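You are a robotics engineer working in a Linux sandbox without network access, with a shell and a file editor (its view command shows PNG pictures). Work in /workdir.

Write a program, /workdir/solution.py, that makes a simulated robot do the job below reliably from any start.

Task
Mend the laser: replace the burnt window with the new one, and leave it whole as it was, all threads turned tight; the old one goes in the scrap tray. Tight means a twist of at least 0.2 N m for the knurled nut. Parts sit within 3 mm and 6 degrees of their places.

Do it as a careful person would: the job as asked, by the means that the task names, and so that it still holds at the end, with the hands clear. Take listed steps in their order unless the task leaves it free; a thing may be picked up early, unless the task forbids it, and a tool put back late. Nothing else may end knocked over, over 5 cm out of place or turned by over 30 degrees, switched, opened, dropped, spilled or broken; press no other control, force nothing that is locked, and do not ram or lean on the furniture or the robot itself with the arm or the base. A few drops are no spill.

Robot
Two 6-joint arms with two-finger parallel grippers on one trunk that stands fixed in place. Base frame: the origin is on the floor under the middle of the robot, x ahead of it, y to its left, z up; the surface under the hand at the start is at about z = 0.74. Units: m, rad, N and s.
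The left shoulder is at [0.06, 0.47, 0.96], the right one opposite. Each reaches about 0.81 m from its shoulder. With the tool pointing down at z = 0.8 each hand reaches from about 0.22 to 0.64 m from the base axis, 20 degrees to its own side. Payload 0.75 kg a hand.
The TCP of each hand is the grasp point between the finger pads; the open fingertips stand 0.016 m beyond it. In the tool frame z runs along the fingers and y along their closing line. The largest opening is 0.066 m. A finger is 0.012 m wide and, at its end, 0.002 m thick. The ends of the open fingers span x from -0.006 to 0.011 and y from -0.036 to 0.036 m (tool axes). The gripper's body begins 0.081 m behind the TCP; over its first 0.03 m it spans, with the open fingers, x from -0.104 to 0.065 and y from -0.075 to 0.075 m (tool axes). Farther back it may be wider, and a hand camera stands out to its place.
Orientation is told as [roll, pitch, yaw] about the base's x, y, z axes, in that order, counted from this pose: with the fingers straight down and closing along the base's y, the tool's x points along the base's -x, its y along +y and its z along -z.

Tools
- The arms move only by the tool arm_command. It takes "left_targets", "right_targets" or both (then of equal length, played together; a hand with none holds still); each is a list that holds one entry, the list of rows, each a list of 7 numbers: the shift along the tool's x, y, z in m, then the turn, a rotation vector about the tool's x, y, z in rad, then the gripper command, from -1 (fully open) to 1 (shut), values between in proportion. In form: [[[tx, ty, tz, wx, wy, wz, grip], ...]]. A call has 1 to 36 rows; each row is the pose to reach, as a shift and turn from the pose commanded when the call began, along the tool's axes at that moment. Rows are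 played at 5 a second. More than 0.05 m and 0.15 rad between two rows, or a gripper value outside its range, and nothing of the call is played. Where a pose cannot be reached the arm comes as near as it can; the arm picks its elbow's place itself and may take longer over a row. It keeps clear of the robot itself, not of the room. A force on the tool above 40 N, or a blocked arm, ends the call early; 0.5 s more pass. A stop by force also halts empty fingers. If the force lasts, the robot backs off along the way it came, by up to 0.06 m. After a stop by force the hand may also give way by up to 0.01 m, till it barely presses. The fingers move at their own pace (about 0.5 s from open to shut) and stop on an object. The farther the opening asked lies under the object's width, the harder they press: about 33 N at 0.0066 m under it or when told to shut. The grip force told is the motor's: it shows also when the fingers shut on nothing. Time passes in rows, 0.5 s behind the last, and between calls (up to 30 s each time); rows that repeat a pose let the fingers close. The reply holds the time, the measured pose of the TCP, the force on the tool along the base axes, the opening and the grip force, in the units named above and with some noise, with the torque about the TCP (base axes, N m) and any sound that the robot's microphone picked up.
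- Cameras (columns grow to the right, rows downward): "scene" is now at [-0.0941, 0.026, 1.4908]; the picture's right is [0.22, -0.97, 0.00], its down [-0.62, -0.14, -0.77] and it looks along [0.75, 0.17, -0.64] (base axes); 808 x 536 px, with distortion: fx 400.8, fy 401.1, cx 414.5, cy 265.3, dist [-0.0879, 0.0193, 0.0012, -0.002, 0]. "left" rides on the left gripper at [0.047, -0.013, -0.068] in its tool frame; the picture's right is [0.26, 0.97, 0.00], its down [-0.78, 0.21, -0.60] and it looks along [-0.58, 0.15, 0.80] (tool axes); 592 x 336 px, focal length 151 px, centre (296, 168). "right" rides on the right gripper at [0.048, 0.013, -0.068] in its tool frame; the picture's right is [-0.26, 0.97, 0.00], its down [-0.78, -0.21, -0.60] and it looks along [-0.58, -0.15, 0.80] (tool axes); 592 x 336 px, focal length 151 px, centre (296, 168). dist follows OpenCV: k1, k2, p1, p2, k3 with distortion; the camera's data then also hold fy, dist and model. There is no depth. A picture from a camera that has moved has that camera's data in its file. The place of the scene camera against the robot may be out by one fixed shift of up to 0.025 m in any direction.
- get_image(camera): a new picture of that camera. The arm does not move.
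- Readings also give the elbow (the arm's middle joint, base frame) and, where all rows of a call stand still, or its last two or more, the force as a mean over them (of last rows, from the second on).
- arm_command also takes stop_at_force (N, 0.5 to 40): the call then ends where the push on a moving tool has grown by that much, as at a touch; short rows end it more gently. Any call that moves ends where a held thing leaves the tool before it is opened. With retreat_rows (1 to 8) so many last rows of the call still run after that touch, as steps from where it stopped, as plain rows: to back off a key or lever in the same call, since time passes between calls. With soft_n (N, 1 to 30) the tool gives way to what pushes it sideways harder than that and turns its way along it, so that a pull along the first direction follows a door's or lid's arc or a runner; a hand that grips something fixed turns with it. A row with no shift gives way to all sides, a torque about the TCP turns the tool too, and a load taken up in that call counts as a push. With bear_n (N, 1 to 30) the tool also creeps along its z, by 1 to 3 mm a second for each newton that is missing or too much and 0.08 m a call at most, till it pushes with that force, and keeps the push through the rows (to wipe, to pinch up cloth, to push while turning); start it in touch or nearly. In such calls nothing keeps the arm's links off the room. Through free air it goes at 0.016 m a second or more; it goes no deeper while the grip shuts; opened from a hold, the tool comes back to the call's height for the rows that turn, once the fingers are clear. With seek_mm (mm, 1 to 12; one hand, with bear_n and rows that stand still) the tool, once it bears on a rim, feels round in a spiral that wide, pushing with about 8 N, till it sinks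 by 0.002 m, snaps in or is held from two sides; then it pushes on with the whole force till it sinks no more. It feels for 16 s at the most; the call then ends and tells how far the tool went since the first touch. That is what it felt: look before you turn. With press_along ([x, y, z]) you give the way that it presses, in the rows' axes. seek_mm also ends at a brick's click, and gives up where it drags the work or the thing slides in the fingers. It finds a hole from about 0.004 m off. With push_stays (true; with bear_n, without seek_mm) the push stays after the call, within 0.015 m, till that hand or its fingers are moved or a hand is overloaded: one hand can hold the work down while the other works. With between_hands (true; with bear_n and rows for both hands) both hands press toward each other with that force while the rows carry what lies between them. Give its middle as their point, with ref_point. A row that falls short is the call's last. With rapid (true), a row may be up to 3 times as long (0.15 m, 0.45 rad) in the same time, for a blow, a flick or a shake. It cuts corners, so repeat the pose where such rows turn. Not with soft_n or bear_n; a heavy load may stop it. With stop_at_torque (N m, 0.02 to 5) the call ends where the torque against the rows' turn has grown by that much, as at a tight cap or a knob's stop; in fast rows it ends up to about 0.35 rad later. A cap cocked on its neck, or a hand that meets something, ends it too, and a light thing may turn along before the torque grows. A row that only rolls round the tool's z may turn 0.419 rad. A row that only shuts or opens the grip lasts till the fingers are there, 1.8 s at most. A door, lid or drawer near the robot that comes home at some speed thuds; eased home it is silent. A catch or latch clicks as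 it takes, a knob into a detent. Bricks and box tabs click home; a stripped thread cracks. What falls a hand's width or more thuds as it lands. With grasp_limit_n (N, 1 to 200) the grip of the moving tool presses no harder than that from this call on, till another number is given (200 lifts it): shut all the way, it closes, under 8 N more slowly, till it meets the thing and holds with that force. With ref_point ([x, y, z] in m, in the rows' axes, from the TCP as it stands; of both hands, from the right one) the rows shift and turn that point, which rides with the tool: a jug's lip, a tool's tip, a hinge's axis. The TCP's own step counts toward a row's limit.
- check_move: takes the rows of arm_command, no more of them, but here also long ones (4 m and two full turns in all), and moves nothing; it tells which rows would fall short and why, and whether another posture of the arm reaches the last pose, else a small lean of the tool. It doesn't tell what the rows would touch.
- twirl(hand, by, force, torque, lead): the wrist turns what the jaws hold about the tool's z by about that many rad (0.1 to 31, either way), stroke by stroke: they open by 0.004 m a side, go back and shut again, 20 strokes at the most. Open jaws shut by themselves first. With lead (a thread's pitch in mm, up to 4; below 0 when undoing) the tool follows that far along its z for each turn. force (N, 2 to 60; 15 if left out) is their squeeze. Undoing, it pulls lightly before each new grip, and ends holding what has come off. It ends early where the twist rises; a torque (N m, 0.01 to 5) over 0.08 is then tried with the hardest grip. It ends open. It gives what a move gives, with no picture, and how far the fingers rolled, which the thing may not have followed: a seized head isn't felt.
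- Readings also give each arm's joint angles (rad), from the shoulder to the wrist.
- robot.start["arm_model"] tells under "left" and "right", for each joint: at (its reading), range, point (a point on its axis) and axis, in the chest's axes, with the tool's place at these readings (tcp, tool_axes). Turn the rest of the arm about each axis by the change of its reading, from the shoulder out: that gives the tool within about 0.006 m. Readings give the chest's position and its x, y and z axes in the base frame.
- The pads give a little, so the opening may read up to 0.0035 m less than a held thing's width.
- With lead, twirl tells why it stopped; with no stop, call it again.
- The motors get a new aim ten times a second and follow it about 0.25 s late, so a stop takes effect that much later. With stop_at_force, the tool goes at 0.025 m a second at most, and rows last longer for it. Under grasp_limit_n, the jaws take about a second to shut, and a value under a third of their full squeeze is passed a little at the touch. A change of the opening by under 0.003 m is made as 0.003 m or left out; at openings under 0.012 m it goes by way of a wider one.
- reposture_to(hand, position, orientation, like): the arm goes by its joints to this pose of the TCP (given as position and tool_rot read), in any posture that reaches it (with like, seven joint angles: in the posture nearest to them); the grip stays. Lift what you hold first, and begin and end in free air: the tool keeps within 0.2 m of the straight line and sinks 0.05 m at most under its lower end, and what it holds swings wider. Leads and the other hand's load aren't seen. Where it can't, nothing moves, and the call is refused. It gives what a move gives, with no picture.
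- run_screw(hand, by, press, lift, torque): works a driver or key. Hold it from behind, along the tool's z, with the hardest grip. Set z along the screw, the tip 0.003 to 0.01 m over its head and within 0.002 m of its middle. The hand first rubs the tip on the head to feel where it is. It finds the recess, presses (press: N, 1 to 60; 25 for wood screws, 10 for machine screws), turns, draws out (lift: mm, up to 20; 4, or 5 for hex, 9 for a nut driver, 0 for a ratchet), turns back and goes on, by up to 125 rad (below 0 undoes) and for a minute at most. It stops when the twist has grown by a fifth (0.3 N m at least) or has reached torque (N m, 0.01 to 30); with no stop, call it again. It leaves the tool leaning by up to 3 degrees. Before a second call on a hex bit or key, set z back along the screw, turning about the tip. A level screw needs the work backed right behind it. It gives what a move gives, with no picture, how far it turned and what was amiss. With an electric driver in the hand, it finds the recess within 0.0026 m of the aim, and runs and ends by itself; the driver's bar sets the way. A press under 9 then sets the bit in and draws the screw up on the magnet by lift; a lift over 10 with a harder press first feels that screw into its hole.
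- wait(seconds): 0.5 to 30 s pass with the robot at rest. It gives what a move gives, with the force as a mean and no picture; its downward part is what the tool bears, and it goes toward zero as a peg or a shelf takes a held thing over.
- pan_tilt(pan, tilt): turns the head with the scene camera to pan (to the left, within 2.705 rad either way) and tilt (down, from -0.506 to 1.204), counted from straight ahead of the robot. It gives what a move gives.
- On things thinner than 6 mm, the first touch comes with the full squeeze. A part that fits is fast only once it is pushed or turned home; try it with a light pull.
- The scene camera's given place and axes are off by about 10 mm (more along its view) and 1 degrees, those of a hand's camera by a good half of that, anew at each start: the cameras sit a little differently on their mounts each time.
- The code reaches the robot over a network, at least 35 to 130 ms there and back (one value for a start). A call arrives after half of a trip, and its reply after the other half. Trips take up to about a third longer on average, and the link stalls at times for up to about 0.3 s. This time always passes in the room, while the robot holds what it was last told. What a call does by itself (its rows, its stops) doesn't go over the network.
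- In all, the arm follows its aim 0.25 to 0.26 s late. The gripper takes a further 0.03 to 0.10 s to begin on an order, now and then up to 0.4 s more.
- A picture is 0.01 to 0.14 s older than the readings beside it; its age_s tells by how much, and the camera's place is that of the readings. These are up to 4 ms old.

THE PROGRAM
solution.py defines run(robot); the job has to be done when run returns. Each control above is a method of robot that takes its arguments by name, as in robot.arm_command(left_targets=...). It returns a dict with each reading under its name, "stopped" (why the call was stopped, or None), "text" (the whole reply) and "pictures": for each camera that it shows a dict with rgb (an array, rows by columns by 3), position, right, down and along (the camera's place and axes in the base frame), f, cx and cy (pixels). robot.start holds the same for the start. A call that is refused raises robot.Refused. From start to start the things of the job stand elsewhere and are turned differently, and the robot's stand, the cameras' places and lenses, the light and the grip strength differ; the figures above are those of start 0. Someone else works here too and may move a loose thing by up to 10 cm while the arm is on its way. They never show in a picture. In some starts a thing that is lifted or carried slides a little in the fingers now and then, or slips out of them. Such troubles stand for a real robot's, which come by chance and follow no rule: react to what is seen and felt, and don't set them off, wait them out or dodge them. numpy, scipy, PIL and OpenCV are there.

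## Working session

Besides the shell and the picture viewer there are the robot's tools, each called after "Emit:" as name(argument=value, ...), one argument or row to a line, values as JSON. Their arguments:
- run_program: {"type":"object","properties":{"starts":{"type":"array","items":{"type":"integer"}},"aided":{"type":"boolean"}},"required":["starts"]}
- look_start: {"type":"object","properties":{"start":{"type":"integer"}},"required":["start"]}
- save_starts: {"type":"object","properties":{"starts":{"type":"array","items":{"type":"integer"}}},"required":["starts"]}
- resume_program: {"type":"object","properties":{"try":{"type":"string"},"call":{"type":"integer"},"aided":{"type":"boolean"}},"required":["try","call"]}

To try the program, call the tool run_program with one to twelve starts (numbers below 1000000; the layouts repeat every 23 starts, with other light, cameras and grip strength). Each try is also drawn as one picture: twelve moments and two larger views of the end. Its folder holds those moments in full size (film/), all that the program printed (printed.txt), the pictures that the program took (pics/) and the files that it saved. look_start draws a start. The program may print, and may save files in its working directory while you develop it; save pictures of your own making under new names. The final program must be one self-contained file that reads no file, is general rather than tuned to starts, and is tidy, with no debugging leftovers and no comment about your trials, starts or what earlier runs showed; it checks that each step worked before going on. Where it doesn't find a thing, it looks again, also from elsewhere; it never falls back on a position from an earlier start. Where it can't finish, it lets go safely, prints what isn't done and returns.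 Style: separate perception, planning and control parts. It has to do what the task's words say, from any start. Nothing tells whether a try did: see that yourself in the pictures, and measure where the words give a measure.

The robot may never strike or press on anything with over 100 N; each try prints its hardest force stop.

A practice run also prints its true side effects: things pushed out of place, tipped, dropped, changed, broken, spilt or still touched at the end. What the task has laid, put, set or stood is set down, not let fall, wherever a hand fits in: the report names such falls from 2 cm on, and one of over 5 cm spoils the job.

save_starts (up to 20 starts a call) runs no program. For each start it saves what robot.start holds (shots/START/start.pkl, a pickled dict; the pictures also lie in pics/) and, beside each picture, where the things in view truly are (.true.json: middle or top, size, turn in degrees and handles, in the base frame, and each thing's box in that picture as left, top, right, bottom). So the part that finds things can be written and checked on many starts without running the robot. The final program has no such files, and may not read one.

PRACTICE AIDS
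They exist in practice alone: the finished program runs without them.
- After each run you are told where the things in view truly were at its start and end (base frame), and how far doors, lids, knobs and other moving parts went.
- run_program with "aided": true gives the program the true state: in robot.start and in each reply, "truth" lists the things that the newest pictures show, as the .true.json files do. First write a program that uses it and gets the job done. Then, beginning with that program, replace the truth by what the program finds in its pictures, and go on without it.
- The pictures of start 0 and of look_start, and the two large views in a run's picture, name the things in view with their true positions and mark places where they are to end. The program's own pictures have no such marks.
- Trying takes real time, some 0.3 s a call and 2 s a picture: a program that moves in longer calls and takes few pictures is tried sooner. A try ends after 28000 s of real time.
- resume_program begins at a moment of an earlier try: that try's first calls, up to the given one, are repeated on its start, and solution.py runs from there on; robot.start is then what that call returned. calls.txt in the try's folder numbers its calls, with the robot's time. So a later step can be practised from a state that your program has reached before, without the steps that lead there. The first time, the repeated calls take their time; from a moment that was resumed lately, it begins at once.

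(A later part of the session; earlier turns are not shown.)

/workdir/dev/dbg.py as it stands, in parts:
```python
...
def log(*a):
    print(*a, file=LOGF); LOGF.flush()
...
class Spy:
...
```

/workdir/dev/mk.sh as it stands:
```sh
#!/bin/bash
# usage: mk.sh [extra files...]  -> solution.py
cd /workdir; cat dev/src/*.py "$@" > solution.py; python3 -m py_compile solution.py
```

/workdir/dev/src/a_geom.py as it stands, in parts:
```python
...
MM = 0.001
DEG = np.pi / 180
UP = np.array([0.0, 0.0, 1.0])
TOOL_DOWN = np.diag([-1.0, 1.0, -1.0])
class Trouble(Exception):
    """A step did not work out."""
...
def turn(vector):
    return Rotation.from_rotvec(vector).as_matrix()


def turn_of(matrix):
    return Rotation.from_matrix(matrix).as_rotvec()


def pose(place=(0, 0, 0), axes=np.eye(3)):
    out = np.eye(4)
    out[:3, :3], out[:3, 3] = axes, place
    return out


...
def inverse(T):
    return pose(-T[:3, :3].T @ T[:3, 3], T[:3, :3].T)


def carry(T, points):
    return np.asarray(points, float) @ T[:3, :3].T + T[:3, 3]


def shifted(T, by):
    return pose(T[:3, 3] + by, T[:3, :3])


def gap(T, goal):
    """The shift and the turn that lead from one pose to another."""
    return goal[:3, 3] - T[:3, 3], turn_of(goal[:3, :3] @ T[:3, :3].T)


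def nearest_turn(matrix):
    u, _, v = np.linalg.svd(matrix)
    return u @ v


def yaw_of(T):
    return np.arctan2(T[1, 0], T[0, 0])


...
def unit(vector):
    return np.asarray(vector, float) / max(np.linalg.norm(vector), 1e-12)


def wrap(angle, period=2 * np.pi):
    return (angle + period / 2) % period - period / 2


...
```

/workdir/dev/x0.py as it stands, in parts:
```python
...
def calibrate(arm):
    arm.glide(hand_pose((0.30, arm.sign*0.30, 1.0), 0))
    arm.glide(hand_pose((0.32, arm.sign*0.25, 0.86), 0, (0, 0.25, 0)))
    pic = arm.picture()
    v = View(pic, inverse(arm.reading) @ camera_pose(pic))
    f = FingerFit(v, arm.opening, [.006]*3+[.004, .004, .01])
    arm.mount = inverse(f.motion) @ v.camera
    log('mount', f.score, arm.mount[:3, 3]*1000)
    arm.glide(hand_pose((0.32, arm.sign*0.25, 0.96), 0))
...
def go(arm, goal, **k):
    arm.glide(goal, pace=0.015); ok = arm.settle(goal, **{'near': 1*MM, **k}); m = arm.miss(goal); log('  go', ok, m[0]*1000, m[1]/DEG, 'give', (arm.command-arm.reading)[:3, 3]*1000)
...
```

Emit:
run_program(
  starts=[0,7,30,41],
  aided=true,
)

```text
start 0: the program ran to its end; ended at 127 s after 147 calls; force stops 0; side effects: none; picture: runs/016_start0/film.png
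truly, at the start (base frame, m): new window middle [0.55, -0.143, 0.746], turned 44.0 degrees; air jet block middle [0.443, 0.01, 0.84], turned -90.0 degrees; copper nozzle middle [0.443, 0.01, 0.865], turned -90.0 degrees; knurled nut middle [0.443, 0.058, 0.868], turned -90.0 degrees; knurled nut middle [0.443, -0.038, 0.868], turned -90.0 degrees; burnt window middle [0.443, 0.01, 0.826], turned -90.0 degrees; scrap tray top [0.448, 0.28, 0.744], turned -90.0 degrees; clean pad middle [0.428, -0.24, 0.742], turned -90.0 degrees; scrap tray middle [0.448, 0.28, 0.755], turned -90.0 degrees
truly, at the end (base frame, m): new window middle [0.55, -0.143, 0.746], turned 44.0 degrees; air jet block middle [0.443, 0.01, 0.84], turned -90.0 degrees; copper nozzle middle [0.443, 0.01, 0.865], turned -90.0 degrees; knurled nut middle [0.443, 0.058, 0.868], turned -90.0 degrees; burnt window middle [0.443, 0.01, 0.826], turned -90.0 degrees; scrap tray top [0.448, 0.28, 0.744], turned -90.0 degrees; clean pad middle [0.428, -0.24, 0.742], turned -90.0 degrees; scrap tray middle [0.448, 0.28, 0.755], turned -90.0 degrees; leaflet middle [0.751, 0.091, 0.873], turned -86.0 degrees

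start 7: the program ran to its end; ended at 123 s after 147 calls; force stops 0; side effects: none; picture: runs/016_start7/film.png
truly, at the start (base frame, m): new window middle [0.509, -0.223, 0.75], turned -152.0 degrees; air jet block middle [0.443, 0.01, 0.84], turned -90.0 degrees; copper nozzle middle [0.443, 0.01, 0.865], turned -90.0 degrees; knurled nut middle [0.443, 0.058, 0.868], turned -90.0 degrees; knurled nut middle [0.443, -0.038, 0.868], turned -90.0 degrees; burnt window middle [0.443, 0.01, 0.826], turned -90.0 degrees; scrap tray top [0.448, 0.28, 0.744], turned -90.0 degrees; scrap tray middle [0.448, 0.28, 0.755], turned -90.0 degrees; clean pad middle [0.523, -0.177, 0.742], turned -89.0 degrees
truly, at the end (base frame, m): new window middle [0.509, -0.223, 0.75], turned -152.0 degrees; air jet block middle [0.443, 0.01, 0.84], turned -90.0 degrees; copper nozzle middle [0.443, 0.01, 0.865], turned -90.0 degrees; knurled nut middle [0.443, 0.058, 0.868], turned -90.0 degrees; knurled nut middle [0.443, -0.038, 0.868], turned -90.0 degrees; burnt window middle [0.443, 0.01, 0.826], turned -90.0 degrees; scrap tray top [0.448, 0.28, 0.744], turned -90.0 degrees; clean pad middle [0.523, -0.177, 0.742], turned -89.0 degrees; scrap tray middle [0.448, 0.28, 0.755], turned -90.0 degrees

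start 30: the program ran to its end; ended at 119 s after 147 calls; force stops 0; side effects: none; picture: runs/016_start30/film.png
truly, at the start (base frame, m): new window middle [0.509, -0.223, 0.75], turned -152.0 degrees; air jet block middle [0.443, 0.01, 0.84], turned -90.0 degrees; copper nozzle middle [0.443, 0.01, 0.865], turned -90.0 degrees; knurled nut middle [0.443, 0.058, 0.868], turned -90.0 degrees; knurled nut middle [0.443, -0.038, 0.868], turned -90.0 degrees; burnt window middle [0.443, 0.01, 0.826], turned -90.0 degrees; scrap tray top [0.448, 0.28, 0.744], turned -90.0 degrees; clean pad middle [0.523, -0.177, 0.742], turned -89.0 degrees; scrap tray middle [0.448, 0.28, 0.755], turned -90.0 degrees
truly, at the end (base frame, m): new window middle [0.509, -0.223, 0.75], turned -152.0 degrees; air jet block middle [0.443, 0.01, 0.84], turned -90.0 degrees; copper nozzle middle [0.443, 0.01, 0.865], turned -90.0 degrees; knurled nut middle [0.443, 0.058, 0.868], turned -90.0 degrees; knurled nut middle [0.443, -0.038, 0.868], turned -90.0 degrees; burnt window middle [0.443, 0.01, 0.826], turned -90.0 degrees; scrap tray top [0.448, 0.28, 0.744], turned -90.0 degrees; clean pad middle [0.523, -0.177, 0.742], turned -89.0 degrees; scrap tray middle [0.448, 0.28, 0.755], turned -90.0 degrees

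start 41: the program ran to its end; ended at 122 s after 147 calls; force stops 0; side effects: none; picture: runs/016_start41/film.png
truly, at the start (base frame, m): new window middle [0.302, -0.156, 0.746], turned -136.0 degrees; air jet block middle [0.443, 0.01, 0.84], turned -90.0 degrees; copper nozzle middle [0.443, 0.01, 0.865], turned -90.0 degrees; knurled nut middle [0.443, 0.058, 0.868], turned -90.0 degrees; knurled nut middle [0.443, -0.038, 0.868], turned -90.0 degrees; burnt window middle [0.443, 0.01, 0.826], turned -90.0 degrees; scrap tray top [0.448, 0.28, 0.744], turned -90.0 degrees; clean pad middle [0.428, -0.24, 0.742], turned -90.0 degrees; scrap tray middle [0.448, 0.28, 0.755], turned -90.0 degrees
truly, at the end (base frame, m): new window middle [0.302, -0.156, 0.746], turned -136.0 degrees; air jet block middle [0.443, 0.01, 0.84], turned -90.0 degrees; copper nozzle middle [0.443, 0.01, 0.865], turned -90.0 degrees; knurled nut middle [0.443, 0.058, 0.868], turned -90.0 degrees; burnt window middle [0.443, 0.01, 0.826], turned -90.0 degrees; scrap tray top [0.448, 0.28, 0.744], turned -90.0 degrees; clean pad middle [0.428, -0.24, 0.742], turned -90.0 degrees; scrap tray middle [0.448, 0.28, 0.755], turned -90.0 degrees; leaflet middle [0.713, 0.086, 0.873], turned -85.0 degrees
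```

```bash
cd /workdir; cat > dev/fr3.py <<'E'
import pickle,glob,numpy as np,cv2,sys
W=300
im=np.full((W*4,W*6,3),255,np.uint8)
for r,f in enumerate(sorted(glob.glob(f'runs/{sys.argv[1]}_*/rec.pkl'))):
    rec=pickle.load(open(f,'rb'))
    d=np.array([x[3]-x[2] for x in rec])*1000; print(f,'ik(read)-joints',d.mean(0).round(1),d.std(0).round(1))
    for j in range(6):
        R=[x for x in rec if x[0]==j]; c=np.array([x[1][j] for x in R]); q=np.array([x[2][j] for x in R]); m=(c.max()+c.min())/2; s=W/2/(np.ptp(c)*.75)
        P=np.c_[(c-m)*s+W/2+j*W,-(q-m)*s+W/2+r*W].astype(np.int32)
        cv2.line(im,(j*W,r*W+W),(j*W+W,r*W),(200,200,200)); cv2.polylines(im,[P],False,(255,0,0))
        for p in P: cv2.circle(im,tuple(map(int,p)),2,(0,0,255),-1)
        cv2.putText(im,f'j{j} span {np.ptp(c)*1000:.0f} off {((c-q)*1000).min():.0f}..{((c-q)*1000).max():.0f}',(j*W+5,r*W+15),0,.5,(0,0,0))
cv2.imwrite('pics/a.png',im)
E
python3 dev/fr3.py 016
```

```text
runs/016_start0/rec.pkl ik(read)-joints [-0.2  1.1 -2.   0.1  0.8  0.2] [0.5 0.8 1.4 0.9 1.3 1. ]
runs/016_start30/rec.pkl ik(read)-joints [-0.3 -0.  -0.2  0.1  0.3 -0.5] [0.5 0.9 1.5 0.8 1.4 1. ]
runs/016_start41/rec.pkl ik(read)-joints [ 0.4  0.4 -0.6 -0.1  0.1  0.3] [0.5 1.  1.7 0.8 1.5 1. ]
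runs/016_start7/rec.pkl ik(read)-joints [ 0.3 -0.4  0.6 -0.1 -0.2  0.3] [0.6 1.  1.9 0.9 1.6 1. ]
```

View /workdir/pics/a.png

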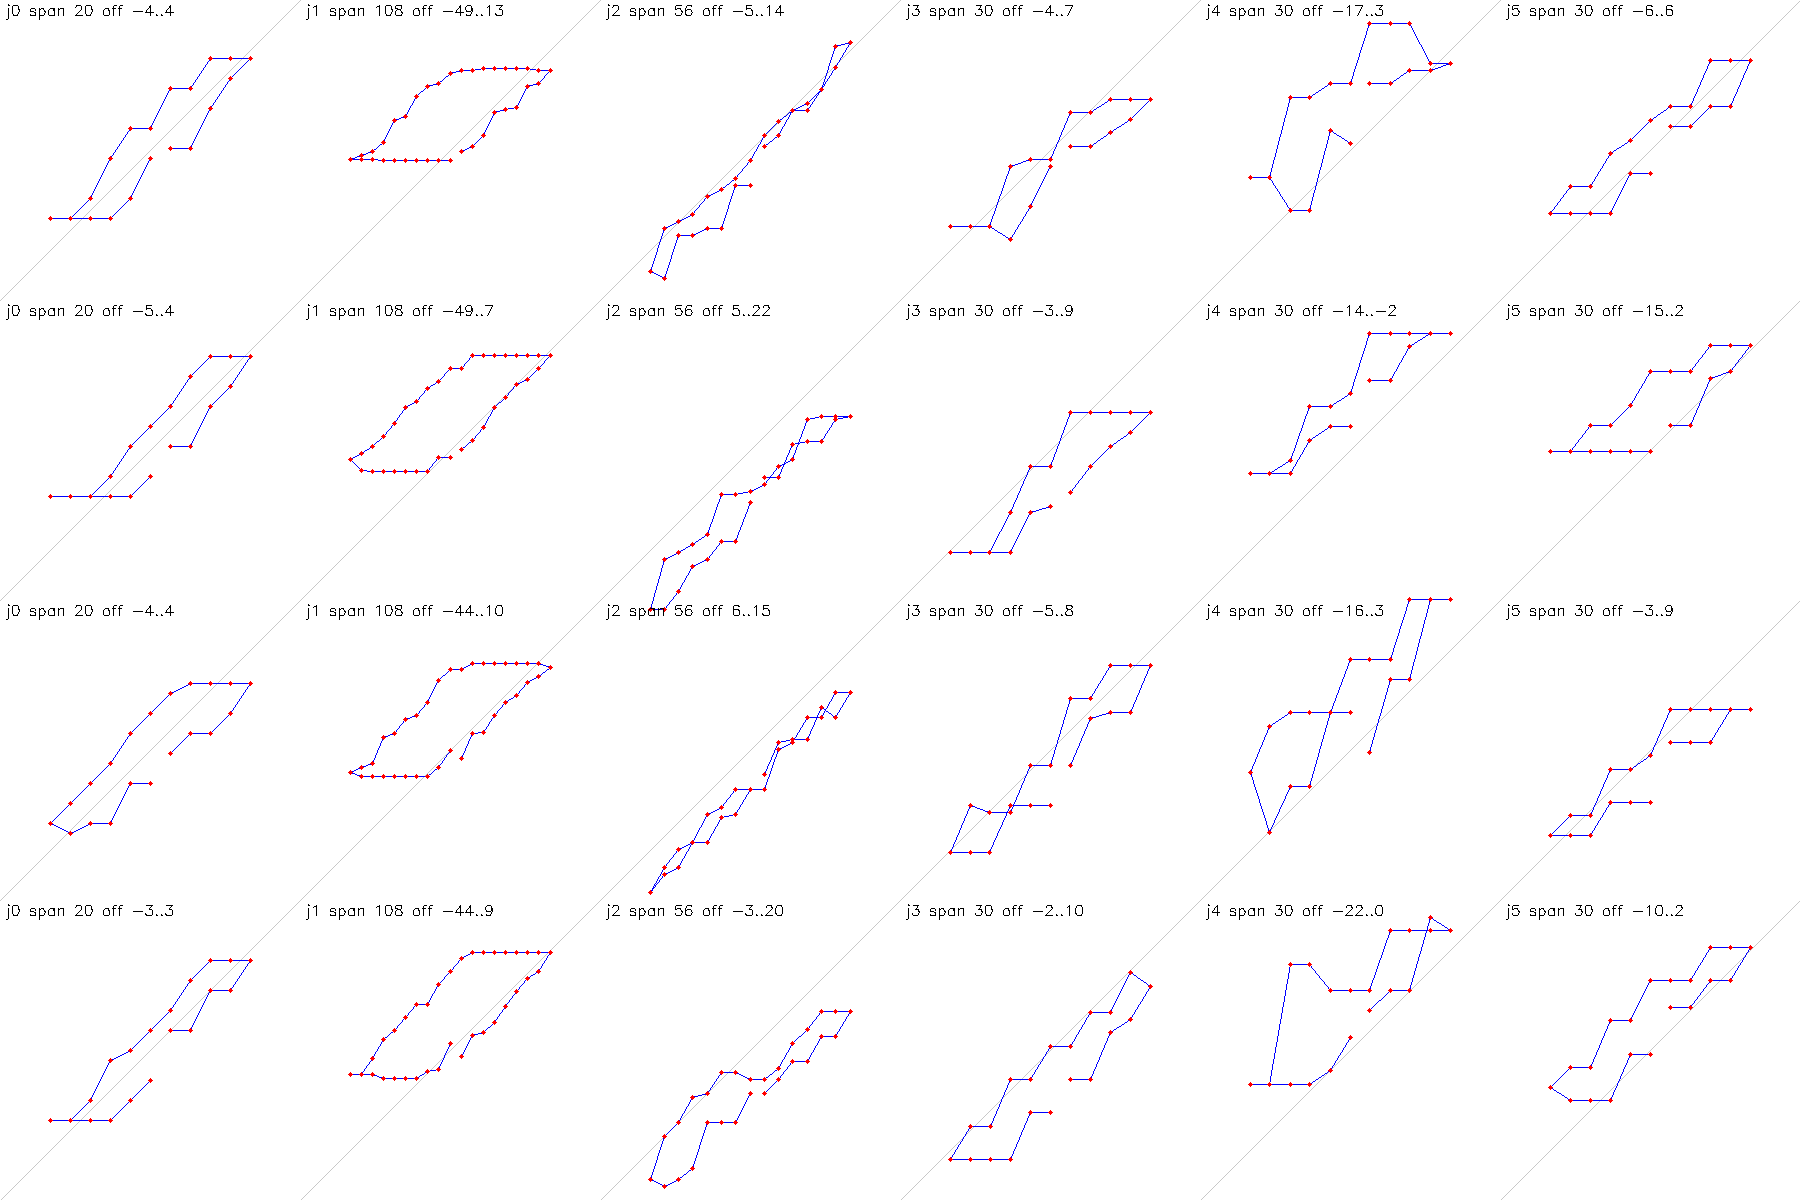

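```bash
cd /workdir
python3 - <<'E'
p='dev/src/e_chain.py'; s=open(p).read()
s='''# ======================================================================
# Planning: what an arm can reach
# ======================================================================

BASE, SHOULDER, ELBOW, ROLL = 0, 1, 2, 5
HAND_LENGTH = 0.1997
FULL_OPENING = 66 * MM


def hand_pose(place, yaw, lean=(0, 0, 0)):
    return pose(place, turn(lean) @ turn(UP * yaw) @ TOOL_DOWN)


def heading(T):
    """Splits a tool's orientation into its yaw and its lean."""
    axis = np.cross(UP, -T[:3, 2])
    lean = unit(axis) * np.arctan2(np.linalg.norm(axis), -T[2, 2])
    return yaw_of(turn(-lean) @ T[:3, :3] @ TOOL_DOWN), lean


def wrist_of(T):
    return T[:3, 3] - HAND_LENGTH * T[:3, 2]


class Chain:
    """The six turning joints of one arm, as the robot describes them."""

    JOINTS = [0, 1, 3, 4, 5, 6]
    REACH = 0.603

    def __init__(self, start, side):
        model = start["arm_model"][side]
        chest = pose(start["chest position"], np.array(start["chest axes"]).T)
        self.rest = np.array(model["at"])[self.JOINTS]
        self.range = np.array(model["range"])[self.JOINTS]
        self.points = carry(chest, np.array(model["point"])[self.JOINTS])
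        self.axes = np.array([unit(chest[:3, :3] @ model["axis"][j]) for j in self.JOINTS])
        self.home = chest @ pose(model["tcp"], nearest_turn(np.array(model["tool_axes"]).T))
        self.shoulder, self.sign = self.points[SHOULDER], 1 if side == "left" else -1

    def tool(self, angles):
        """The tool's pose, and how it shifts and turns with each joint."""
        T, axes, points = np.eye(4), [], []
        for axis, point, spin in zip(self.axes, self.points, turn(self.axes * (angles - self.rest)[:, None])):
            axes.append(T[:3, :3] @ axis)
            points.append(carry(T, point))
            T = T @ pose(point - spin @ point, spin)
        T = T @ self.home
        return T, np.vstack([np.cross(axes, T[:3, 3] - np.array(points)).T, np.array(axes).T])

    def solve(self, goal, angles):
        """The joint angles for a pose, in the posture of the given ones."""
        for _ in range(40):
            T, rates = self.tool(angles)
            miss = np.concatenate(gap(T, goal))
            if abs(miss).max() < 1e-5:
                break
            step = np.linalg.solve(rates.T @ rates + 1e-6 * np.eye(6), rates.T @ miss)
            angles = angles + step / max(1, abs(step).max() / 0.25)
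            angles[ELBOW] = max(angles[ELBOW], 0.3)
        return angles

    def with_shoulder(self, angles, shoulder):
        """The same place of the tool from another shoulder angle, at the cost of a slight tilt."""
        rates = self.tool(angles)[1] * np.array([1, 1, 1, 0.02, 0.02, 0.02])[:, None]
        change = shoulder - angles[SHOULDER]
        others = np.linalg.lstsq(np.delete(rates, SHOULDER, axis=1), -rates[:, SHOULDER] * change, rcond=None)[0]
        return angles + np.insert(others, SHOULDER, change)

    def stretch(self, T):
        return np.linalg.norm(wrist_of(T) - self.shoulder)

    def bearing(self, T):
        away = wrist_of(T) - self.shoulder
        return np.arctan2(-self.sign * away[1], away[0])

    def roll(self, T):
        return wrap(self.bearing(T) + self.sign * heading(T)[0])

    def within_reach(self, T):
        """Leans a pose about its TCP until the wrist can be there."""
        for _ in range(6):
            excess = self.stretch(T) - self.REACH
            if excess < 1e-5:
                break
            axis = np.cross(T[:3, 2], unit(wrist_of(T) - self.shoulder))
            T = pose(T[:3, 3], turn(axis * excess / HAND_LENGTH / max(axis @ axis, 0.2)) @ T[:3, :3])
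        return T

    def reaches(self, T, stretch=0.59):
        """Whether a pose leaves every joint some room."""
        if not 0.2 < self.stretch(T) < stretch or abs(self.roll(T)) > 2.85:
            return False
        angles = self.solve(T, np.array([self.bearing(T), 0.6, 1.2, 0.0, 1.3, self.roll(T)]))
        room = np.minimum(angles - self.range[:, 0], self.range[:, 1] - angles)
        return bool((room > (0.1, 0.04, 0.1, 0.1, 0.1, 0.12)).all())

    def path(self, start, goal, pace):
        """Poses along the straight way, turning as the roll joint allows."""
        (yaw0, lean0), (yaw1, lean1) = heading(start), heading(goal)
        swing = wrap(yaw1 - yaw0)
        needed = self.sign * (self.roll(goal) - self.roll(start) - self.bearing(goal) + self.bearing(start))
        swing += 2 * np.pi * np.round((needed - swing) / (2 * np.pi))
        shift = goal[:3, 3] - start[:3, 3]
        count = int(max(np.linalg.norm(shift) / pace, abs(swing) / 0.13, np.linalg.norm(lean1 - lean0) / 0.1)) + 1
        return [hand_pose(start[:3, 3] + s * shift, yaw0 + s * swing, lean0 + s * (lean1 - lean0))
                for s in np.arange(1, count + 1) / count]


'''
open(p,'w').write(s)
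E
cat > dev/src/f_arm.py <<'E'
# ======================================================================
# Control: one arm
# ======================================================================

# How fast each joint's lag is learnt: in free air, on the studs, against a stop.
FREE = np.array([0.5, 0.7, 0.5, 0.5, 0.5, 0.5])
GUIDED = np.array([0.0, 0.7, 0.5, 0.0, 0.0, 0.0])
BLOCKED = np.zeros(6)


def grip_for(opening):
    return float(np.clip(1 - 2 * opening / FULL_OPENING, -1, 1))


class Arm:
    """Moves a hand to true poses in spite of soft, sticking joints.

    The motors' readings differ from the truth by twist and offset, which
    sightings keep up to date. Each joint is ordered ahead of its aim by the lag
    it has shown. The shoulder sticks over a wide band: it gets one lead for
    rising and one for sinking, and stays put while the others do the fine work.
    """

    STAY = 0.007

    def __init__(self, robot, side):
        self.robot, self.side, self.chain = robot, side, Chain(robot.start, side)
        self.twist, self.offset = np.eye(3), np.zeros(3)
        self.mount, self.grip = None, -1.0
        self.lag, self.leads = np.array([0, 0, 0.01, 0.002, -0.008, 0]), np.array([-0.042, 0.006])
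        self._note(robot.start)
        self.order, self.aim = self.angles, self.angles

    def _note(self, reply):
        def value(name):
            return np.array(reply[f"{self.side}_{name}"], float)
        self.reading = pose(value("position"), Rotation.from_euler("xyz", value("tool_rot")).as_matrix() @ TOOL_DOWN)
        self.angles = self.chain.solve(self.reading, value("joint angles")[Chain.JOINTS])
        self.opening, self.force = float(value("width")), value("wrist_force")
        self.torque = value("wrist_torque")

    def anchor(self):
        """Makes the commanded pose a known one."""
        self._note(self.robot.reposture_to(
            hand=self.side, position=self.reading[:3, 3].tolist(),
            orientation=Rotation.from_matrix(self.reading[:3, :3] @ TOOL_DOWN).as_euler("xyz").tolist(),
            like=np.insert(self.order, 2, 0.0).tolist()))

    def picture(self):
        return self.robot.get_image(camera=self.side)["pictures"][self.side]

    # ---- readings and truth

    @property
    def tool(self):
        return self.as_true(self.reading)

    def as_true(self, T):
        return pose(T[:3, 3] + self.offset, self.twist @ T[:3, :3])

    def as_read(self, T):
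        return pose(T[:3, 3] - self.offset, self.twist.T @ T[:3, :3])

    def believe(self, tool):
        """Takes tool as the true pose at the present readings."""
        self.twist = tool[:3, :3] @ self.reading[:3, :3].T
        self.offset = tool[:3, 3] - self.reading[:3, 3]

    def reaches(self, T, **limits):
        return self.chain.reaches(self.as_read(T), **limits)

    # ---- joint orders

    def _play(self, orders, grips, **options):
        """Sends joint orders as rows of allowed length; tells whether all were played."""
        rows, last = [], self.order
        for order, grip in zip(orders, grips):
            order = np.clip(order, self.chain.range[:, 0] + 0.005, self.chain.range[:, 1] - 0.005)
            shift, spin = gap(self.chain.tool(last)[0], self.chain.tool(order)[0])
            only_roll = not (order - last)[:ROLL].any()
            count = int(max(np.linalg.norm(shift) / 0.045, np.linalg.norm(spin) / (0.41 if only_roll else 0.145))) + 1
            rows += [(last + (order - last) * (i + 1) / count, grip) for i in range(count)]
            last = order
        while rows:
            count = next((i for i, row in enumerate(rows[:36]) if abs(row[0] - self.order).sum() > 4.5), 36)
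            batch, rows = rows[:count], rows[count:]
            back = inverse(self.chain.tool(self.order)[0])
            steps = [(back @ self.chain.tool(order)[0], grip) for order, grip in batch]
            targets = [[float(v) for v in (*T[:3, 3], *turn_of(T[:3, :3]), grip)] for T, grip in steps]
            reply = self.robot.arm_command(**{f"{self.side}_targets": [targets]}, **options)
            self._note(reply)
            self.order, self.grip = batch[-1]
            if reply["stopped"] or "out of reach" in reply["text"]:
                self.order = self.aim = self.angles
                if "torque" not in (reply["stopped"] or ""):
                    raise Trouble(f"the {self.side} arm did not get through")
                return False
        return True

    def _follow(self, poses, learn):
        aims = [self.aim]
        for T in poses:
            aims.append(self.chain.solve(self.chain.within_reach(T), aims[-1]))
        aims = np.array(aims[1:])
        shoulder, orders, lead = self.angles[SHOULDER], [], None
        if abs(aims[:, SHOULDER] - shoulder).max() < self.STAY:
            aims = np.array([self.chain.with_shoulder(aim, shoulder) for aim in aims])
        for aim in aims:
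            if abs(aim[SHOULDER] - shoulder) > 0.002:
                lead, shoulder = int(aim[SHOULDER] > shoulder), aim[SHOULDER]
            orders.append(aim + self.lag)
            orders[-1][SHOULDER] += self.leads.mean() if lead is None else self.leads[lead]
        slack = orders[0][SHOULDER] - aims[0][SHOULDER] + self.angles[SHOULDER] - self.order[SHOULDER]
        if lead is not None and abs(slack) > 0.015:
            orders.insert(0, self.order + 0.85 * slack * np.eye(6)[SHOULDER])
        self._play(orders, [self.grip] * len(orders))
        self.aim = aims[-1]
        trail = learn * np.clip(self.aim - self.angles, -0.02, 0.02)
        self.lag = np.clip(self.lag + trail, -0.06, 0.06) * (np.arange(6) != SHOULDER)
        if lead is not None:
            self.leads[lead] += trail[SHOULDER]
            band = np.clip(self.leads[1] - self.leads[0], 0.035, 0.065)
            self.leads = np.clip(self.leads[lead] + band * (np.arange(2) - lead), -0.12, 0.04)

    # ---- moves

    def glide(self, goal, pace=0.03, learn=FREE):
        """Goes straight to a true pose."""
        start = self.chain.tool(self.aim)[0]
        self._follow(self.chain.path(start, self.as_read(goal), pace), learn)

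    def settle(self, goal, near=1.0 * MM, height=1.5 * MM, level=1.0 * DEG, rounds=8):
        """Repeats the aim until the readings show the hand there."""
        goal = self.as_true(self.chain.within_reach(self.as_read(goal)))
        for left in range(rounds, -1, -1):
            shift, spin = gap(self.tool, goal)
            if np.linalg.norm(shift[:2]) < near and abs(shift[2]) < height and np.linalg.norm(spin) < level:
                return True
            if left:
                self.glide(goal, pace=0.01)
        return False

    def open_to(self, opening, **options):
        self._play([self.order] * 2, [grip_for(opening)] * 2, **options)

    def spin(self, by, opening, step=0.4, **options):
        """Sets the jaws, then rolls the hand about its own axis, clockwise as seen from behind."""
        count = int(abs(by) / step) + 1
        change = -self.chain.sign * by * np.eye(6)[ROLL]
        self.aim = self.aim + change
        orders = [self.order + change * i / count for i in range(count + 1)]
        return self._play(orders, [grip_for(opening)] * len(orders), **options)


E
python3 - <<'E'
p='/workdir/dev/x0.py'; s=open(p).read()
import re
s=s[:s.index('def go(')]+'''def go(arm, goal, pace=.015, **k):
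    arm.glide(goal, pace); n = arm.robot.n; ok = arm.settle(goal, **k); m = gap(arm.tool, goal); log('  go', ok, arm.robot.n-n, m[0]*1000, m[1]/DEG, 'lag', arm.lag*1000, arm.leads*1000)
def tru(robot, name):
    return [(t['centre'], t['yaw'], t['tilt']) for t in robot.truth if t['name'] == name and 'centre' in t]
def plates(robot):
    log('   ', [(t['name'][:4], (np.array(t['centre'])*1000).round().tolist(), t['yaw'], t['tilt']) for t in robot.truth if t['name'] in ('copper nozzle', 'air jet block', 'burnt window', 'new window')])
def at_tip(p, yaw, lean):
    return hand_pose(p, yaw, lean) @ pose((-.0035, 0, -.016))
def dump(robot, *arms):
    open(f'state{robot.n}.py', 'w').write('STATE='+repr([{k: np.array(getattr(a, k)).tolist() for k in 'mount twist offset order aim lag leads grip'.split()} for a in arms])+'\\n')
def restore(robot):
    arms = Arm(robot, 'left'), Arm(robot, 'right')
    for a, s in zip(arms, STATE):
        for k, v in s.items(): setattr(a, k, np.array(v) if k != 'grip' else v)
    return arms
'''
s=s.replace('arm.sign','arm.chain.sign')
open(p,'w').write(s)
E
cat > dev/x1.py <<'E'
def run(robot):
    robot = Spy(robot)
    L, R = Arm(robot, 'left'), Arm(robot, 'right')
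    L.anchor(); R.anchor()
    R.glide(hand_pose((0.30, -0.36, 1.0), 0))
    rng = np.random.default_rng(0)
    for c, yaw, lean in (((0.33, -0.06, 0.88), h, (-.25, 0, 0)), ((0.31, 0.25, 0.80), h, (-.25, 0, 0)), ((0.33, -0.02, 0.90), -h, (0, 0, 0))):
        T = hand_pose(c, yaw, lean); go(L, shifted(T, UP*.08), .03)
        for dz in (.03, .01, .004, 0, .004, .008, .014, .02, .03, .04, .03, .02, .01, 0):
            L.glide(shifted(T, UP*dz), .005); m = gap(L.tool, shifted(T, UP*dz)); log('  step', dz, m[0]*1000, m[1]/DEG, L.lag*1000, L.leads*1000)
        for k in range(6): go(L, shifted(T, rng.uniform(-1, 1, 3)*.015))
        L.glide(shifted(T, UP*.08))
E
dev/mk.sh dev/dbg.py dev/x0.py dev/x1.py
```

```text
(no output)
```

Emit:
run_program(
  starts=[7],
  aided=true,
)

```text
start 7: the program ran to its end; ended at 157 s after 147 calls; force stops 0; side effects: none; picture: runs/017_start7/film.png
truly, at the start (base frame, m): new window middle [0.509, -0.223, 0.75], turned -152.0 degrees; air jet block middle [0.443, 0.01, 0.84], turned -90.0 degrees; copper nozzle middle [0.443, 0.01, 0.865], turned -90.0 degrees; knurled nut middle [0.443, 0.058, 0.868], turned -90.0 degrees; knurled nut middle [0.443, -0.038, 0.868], turned -90.0 degrees; burnt window middle [0.443, 0.01, 0.826], turned -90.0 degrees; scrap tray top [0.448, 0.28, 0.744], turned -90.0 degrees; scrap tray middle [0.448, 0.28, 0.755], turned -90.0 degrees; clean pad middle [0.523, -0.177, 0.742], turned -89.0 degrees
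truly, at the end (base frame, m): new window middle [0.509, -0.223, 0.75], turned -152.0 degrees; air jet block middle [0.443, 0.01, 0.84], turned -90.0 degrees; copper nozzle middle [0.443, 0.01, 0.865], turned -90.0 degrees; knurled nut middle [0.443, 0.058, 0.868], turned -90.0 degrees; knurled nut middle [0.443, -0.038, 0.868], turned -90.0 degrees; burnt window middle [0.443, 0.01, 0.826], turned -90.0 degrees; scrap tray top [0.448, 0.28, 0.744], turned -90.0 degrees; clean pad middle [0.523, -0.177, 0.742], turned -89.0 degrees; scrap tray middle [0.448, 0.28, 0.755], turned -90.0 degrees
```

```bash
cd /workdir; head -3 runs/017*/log.txt | cut -c1-300;  grep -v '^#' runs/017*/log.txt | cut -c1-150
```

```text
#1 t1 rep l  {'position': [0.3227, 0.1459, 1.0333], 'orientation': [0.009999999999999998, 0.0050000000000001155, -0.002], 'like': [0.8905451524019162, 0.20522126522858808, 0.0, 1.3935876348212355, -0.0018451349341530485, 1.5541108367609762, 0.8878110544632423]} p[ 323.   145.7 1031.7] r[ 0.8  0.4 -0
#2 t2 rep r  {'position': [0.3276, -0.1332, 1.0334], 'orientation': [-0.005, 0.010000000000000231, 0.002], 'like': [0.897237230577575, 0.2516662753963347, 0.0, 1.3275813027393037, 0.005273334308446856, 1.5730367277549246, 0.894369226242285]} p[ 327.8 -133.  1031.3] r[-0.5  0.8  0.1] F[-0.1 -1.2  3.4
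#3 t4 arm r 9r [  30.6 -227.5   26.8] g-1.00  p[ 297.4 -355.  1003.6] r[ 0.4 -0.4 -0.1] F[7.6 4.6 3.4] T[-5. 31. -6.] w66.0 gf0.1  
  go True 2 [-0.2  0.   1.3] [-0.3 -0.4 -0.3] lag [  2.2  -0.    9.1   3.2 -10.6  -0.8] [-48.2   4.1]
  step 0.03 [1.2 1.  8.2] [-0.5 -0.4 -0.2] [ 1.  -0.  10.1  2.7 -8.8 -3.6] [-48.2  -6.6]
  step 0.01 [ 1.6 -0.5  3.4] [-0.3 -0.2 -0. ] [ 0.  -0.   7.7  2.7 -8.3 -4.6] [-48.2  -8.7]
  step 0.004 [ 1.5 -0.6  3.4] [-0.1 -0.  -0.2] [-1.2  0.   1.9  3.6 -4.1 -7. ] [-48.2  -8.7]
  step 0 [ 1.4 -0.5 -0.4] [-0.  -0.  -0.1] [-2.1  0.   2.5  4.1 -7.6 -9.3] [-48.2  -8.7]
  step 0.004 [ 1.8 -0.2  3.3] [ 0.2 -0.1  0.3] [-2.6  0.  -3.6  1.6 -2.7 -5.8] [-48.2  -8.7]
  step 0.008 [ 0.7 -0.9  3.4] [-0.  -0.3  0.3] [-1.8 -0.  -9.3 -1.7  1.4 -0.7] [-48.2  -8.7]
  step 0.014 [-1.5 -0.1 -0.7] [-0.2 -0.  -0. ] [-1.  -0.  -7.  -0.7  0.4 -0.5] [-48.2  -8.7]
  step 0.02 [-1.1 -0.5  3.1] [-0.5  0.1 -0. ] [-0.9 -0.  -4.2  2.4 -1.3 -1.4] [-53.8  -8.7]
  step 0.03 [0.  0.1 1.7] [-0.1 -0.1  0.2] [-0.6 -0.  -2.8  1.5 -2.2  1. ] [-56.9  -8.7]
  step 0.04 [-0.1  0.4  1.1] [ 0.1 -0.1 -0. ] [-0.4 -0.  -2.5  0.4 -1.3  1.1] [-58.6  -8.7]
  step 0.03 [-0.6 -0.3 -0.8] [ 0.3  0.1 -0.3] [ 0.1  0.  -5.3  0.4  1.4 -0.8] [-58.6  -8.7]
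  step 0.02 [-1.   0.3 -2.5] [ 0.1  0.4 -0.2] [-0.3  0.  -3.3  3.8  0.7 -3.9] [-58.6  -7.2]
  step 0.01 [-0.2  0.  -2. ] [0.  0.3 0.1] [-0.8  0.  -2.6  5.8 -0.3 -3.5] [-58.6  -5.1]
  step 0 [0.7 1.5 0.1] [-0.1 -0.4 -0. ] [-1.2 -0.   5.9  3.7 -6.7 -4.6] [-58.6 -11.5]
  go True 2 [-0.2 -0.5  0.6] [0.1 0.2 0.1] lag [ -1.2  -0.  -11.9   0.1   2.2  -3.5] [-58.6  -0.8]
  go True 3 [-0.5 -0.8  1.1] [0.2 0.1 0.1] lag [ 5.2 -0.   6.5 -1.1 -5.9  5.4] [-56.8  -0.8]
  go True 4 [ 0.1 -0.8  0.3] [-0.2 -0.1 -0. ] lag [ -2.    0.  -14.2   2.6  -2.4   0.1] [-56.8   0.1]
  go True 6 [-0.8 -0.3 -1.4] [ 0.3  0.2 -0.1] lag [  3.2   0.  -11.9   1.7   1.7   4.7] [-53.8  -6.7]
  go True 1 [-0.2  0.6  0.8] [-0.2 -0.3 -0.1] lag [ 4.4 -0.  -5.6 -1.4 -1.5  2.6] [-53.8 -11.1]
  go True 2 [ 0.3 -0.3  1.4] [-0.   0.1 -0.2] lag [ 2.9  0.   1.   3.1 -1.5 -2.9] [-54.5 -11.1]
  go True 2 [-0.6  0.5 -0.4] [0.3 0.3 0.1] lag [-2.7 -0.  -1.8 -2.2  0.1  4.8] [-40.5  -1.4]
  step 0.03 [-1.6 -0.2 -1.6] [-0.   0.1 -0.5] [-1.5  0.   0.1  0.1 -1.9 -0.6] [-40.5   0.5]
  step 0.01 [-1.5 -0.3 -0.9] [-0.1  0.1 -0.1] [-0.6  0.   2.1  3.9 -3.5 -4.1] [-40.5   1.1]
  step 0.004 [-1.2 -0.1 -0.5] [-0.1 -0.  -0.1] [ 0.  -0.   4.4  7.2 -5.5 -7.2] [-40.5   0.6]
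  step 0 [-1.3 -0.4 -0.8] [-0.1  0.1 -0.1] [  0.8   0.    5.9  11.1  -6.7 -10.9] [-40.5   1.5]
  step 0.004 [-1.4  1.3 -2.1] [0.6 0.6 0.1] [ 1.2  0.   4.6  5.2 -2.6 -4.1] [-35.8   1.5]
  step 0.008 [ 4.1 -2.1  2.5] [-0.4 -1.1  0.1] [ 0.3  0.  -2.2  3.   0.4 -2.8] [-35.8   1.5]
  step 0.014 [ 1.9 -1.9  1.1] [-0.1 -0.4  0.3] [ 2.1 -0.  -4.6  1.1 -1.7  2.9] [-36.1   1.5]
  step 0.02 [ 1.3 -1.6  0. ] [-0.1 -0.  -0.3] [ 2.3  0.  -8.2  2.5 -0.3 -0.3] [-32.6   2.4]
  step 0.03 [ 1.1 -1.3  0.9] [-0.2 -0.  -0.1] [  1.9   0.  -10.9   4.9   1.4  -3.4] [-31.7   3.3]
  step 0.04 [ 1.  -0.5 -0.3] [ 0.3 -0.   0.1] [  3.    0.  -13.9   0.4   2.5   2.4] [-28.8   6.2]
  step 0.03 [ 0.3 -0.4  2.1] [-0.3 -0.7 -0. ] [  3.8  -0.  -10.7   1.2  -2.2   1.3] [-35.9  -0.9]
  step 0.02 [-4.8  4.3 -2.9] [ 0.5  0.8 -0.3] [ 2.1 -0.  -4.2  1.1  0.6 -2.7] [-36.1  -1.1]
  step 0.01 [-2.   2.5 -2. ] [0.1 0.3 0.3] [ 0.2  0.   0.9  4.6 -2.  -5.2] [-36.1  -0.9]
  step 0 [-0.3  1.2 -1.8] [0.1 0.3 0.2] [-1.5  0.   1.1  6.  -1.8 -5.9] [-36.1   2.8]
  go True 1 [-0.5 -0.4  0.3] [-0.1 -0.4  0.1] lag [ 1.9 -0.   3.5  7.4 -2.5 -7.5] [-36.1   0.4]
  go False 8 [ 0.9 -0.6  0.3] [ 0.2  0.  -0. ] lag [ 0.4  0.  -7.2 -5.7 -2.9 11.3] [-36.4   0.4]
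  go True 1 [ 0.5 -0.5  0.4] [-0.1 -0.  -0.5] lag [ -0.1  -0.  -12.   -2.1  -0.1   3.1] [-36.4   1.4]
  go True 5 [-0.5  0.5 -0.6] [ 0.  -0.7 -0. ] lag [-3.2  0.  -1.4  1.9 -1.6 -4.3] [-36.4  -1.1]
  go True 2 [-0.2  0.1  0.2] [-0.1 -0.6  0.2] lag [ 0.   0.   4.9  1.5  1.6 -0.9] [-39.7  -4.7]
  go False 8 [ 0.4 -1.   0.3] [ 0.2  0.7 -0.1] lag [  2.2   0.  -10.7  -9.2   3.1  15.7] [-36.5  -1.5]
  go True 4 [ 0.7  0.1 -1.4] [0.  0.  0.1] lag [ -1.3  -0.   15.2  -1.1 -10.6   0.3] [-63.5 -12.1]
  step 0.03 [ 0.9 -2.2 -1.7] [0.1 0.2 0. ] [-1.4  0.   5.2 -0.2 -3.8  0.3] [-50.4 -12.1]
  step 0.01 [ 0.7 -2.1  0.3] [-0.2 -0.  -0.1] [-1.4  0.  -3.2  0.7 -1.4 -0.6] [-50.4  -6.2]
  step 0.004 [-0.3 -0.3 -1.8] [ 0.2  0.2 -0.1] [-1.1  0.  -6.6  1.1  1.  -1.3] [-50.4  -1.4]
  step 0 [-0.4 -0.1  0.4] [ 0.2  0.2 -0.1] [ -0.9   0.  -11.7   1.4   6.2  -2. ] [-50.4   1.9]
  step 0.004 [ 0.1 -0.6  1.5] [-0.1 -0.  -0.1] [ -0.9  -0.  -11.8   1.9   5.3  -2.9] [-50.4   1.9]
  step 0.008 [ 0.4 -1.1  3.6] [-0.3 -0.1 -0.1] [ -0.9  -0.  -17.7   2.2   8.8  -3.8] [-50.4   1.9]
  step 0.014 [ 0.4 -1.   2.4] [-0.4 -0.1  0. ] [ -1.   -0.  -21.1   3.    9.7  -3.9] [-50.4   1.9]
  step 0.02 [ 0.5 -1.2  1.5] [-0.5 -0.2  0. ] [ -1.1  -0.  -22.6   3.5   8.1  -3.8] [-50.4   1.9]
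  step 0.03 [ 0.2  0.7 -3.3] [-0.  -0.1  0. ] [ -1.4  -0.  -15.9   3.    3.2  -4. ] [-50.4   1.9]
  step 0.04 [-0.1  1.4 -3.9] [0.4 0.1 0. ] [ -1.6   0.  -10.3   2.2   1.2  -4.2] [-50.4   1.9]
  step 0.03 [-0.5  1.1 -2.8] [ 0.3  0.1 -0.1] [-1.6  0.  -7.8  1.9  1.8 -5.1] [-50.4   1.9]
  step 0.02 [-0.5  0.3 -2.5] [-0.  -0.1  0.3] [-1.  -0.  -1.6  1.  -3.  -1.9] [-50.4   1.9]
  step 0.01 [ 0.1 -1.1  2.5] [-0.2 -0.2  0.2] [-0.3  0.  -7.5  0.2  0.5  0.4] [-50.4   1.9]
  step 0 [-0.6  0.8 -6.3] [0.3 0.1 0.2] [-0.1  0.   2.5 -0.1 -8.   2.7] [-50.4   1.9]
  go True 1 [ 0.1 -0.5  0.3] [0.1 0.1 0.2] lag [-0.8  0.  -3.   0.4 -1.7  0.7] [-49.1   1.9]
  go True 5 [-0.1 -0.5 -0.8] [-0.3 -0.3  0.2] lag [-4.1 -0.  -9.6  1.9 -1.  -3.2] [-53.3  -3.6]
  go True 1 [-0.8  0.5 -1.1] [-0.1 -0.1  0. ] lag [ -4.9  -0.    2.7   0.8 -10.4  -2.3] [-59.1  -9.2]
  go False 8 [ 0.3 -0.8 -1.7] [-0.1 -0.1  0.2] lag [ -3.4  -0.  -23.4   2.5   9.5  -6.5] [-58.1   6.9]
  go True 3 [-0.1 -0.7  0.7] [-0.1 -0.1  0. ] lag [  0.9  -0.  -22.7   0.8   8.   -0.1] [-50.1   9.4]
  go False 8 [ 0.6 -1.9  2.5] [-0.5 -0.4  0. ] lag [  0.5   0.  -16.1  -1.4   6.7   3.8] [-54.3   1.5]
```

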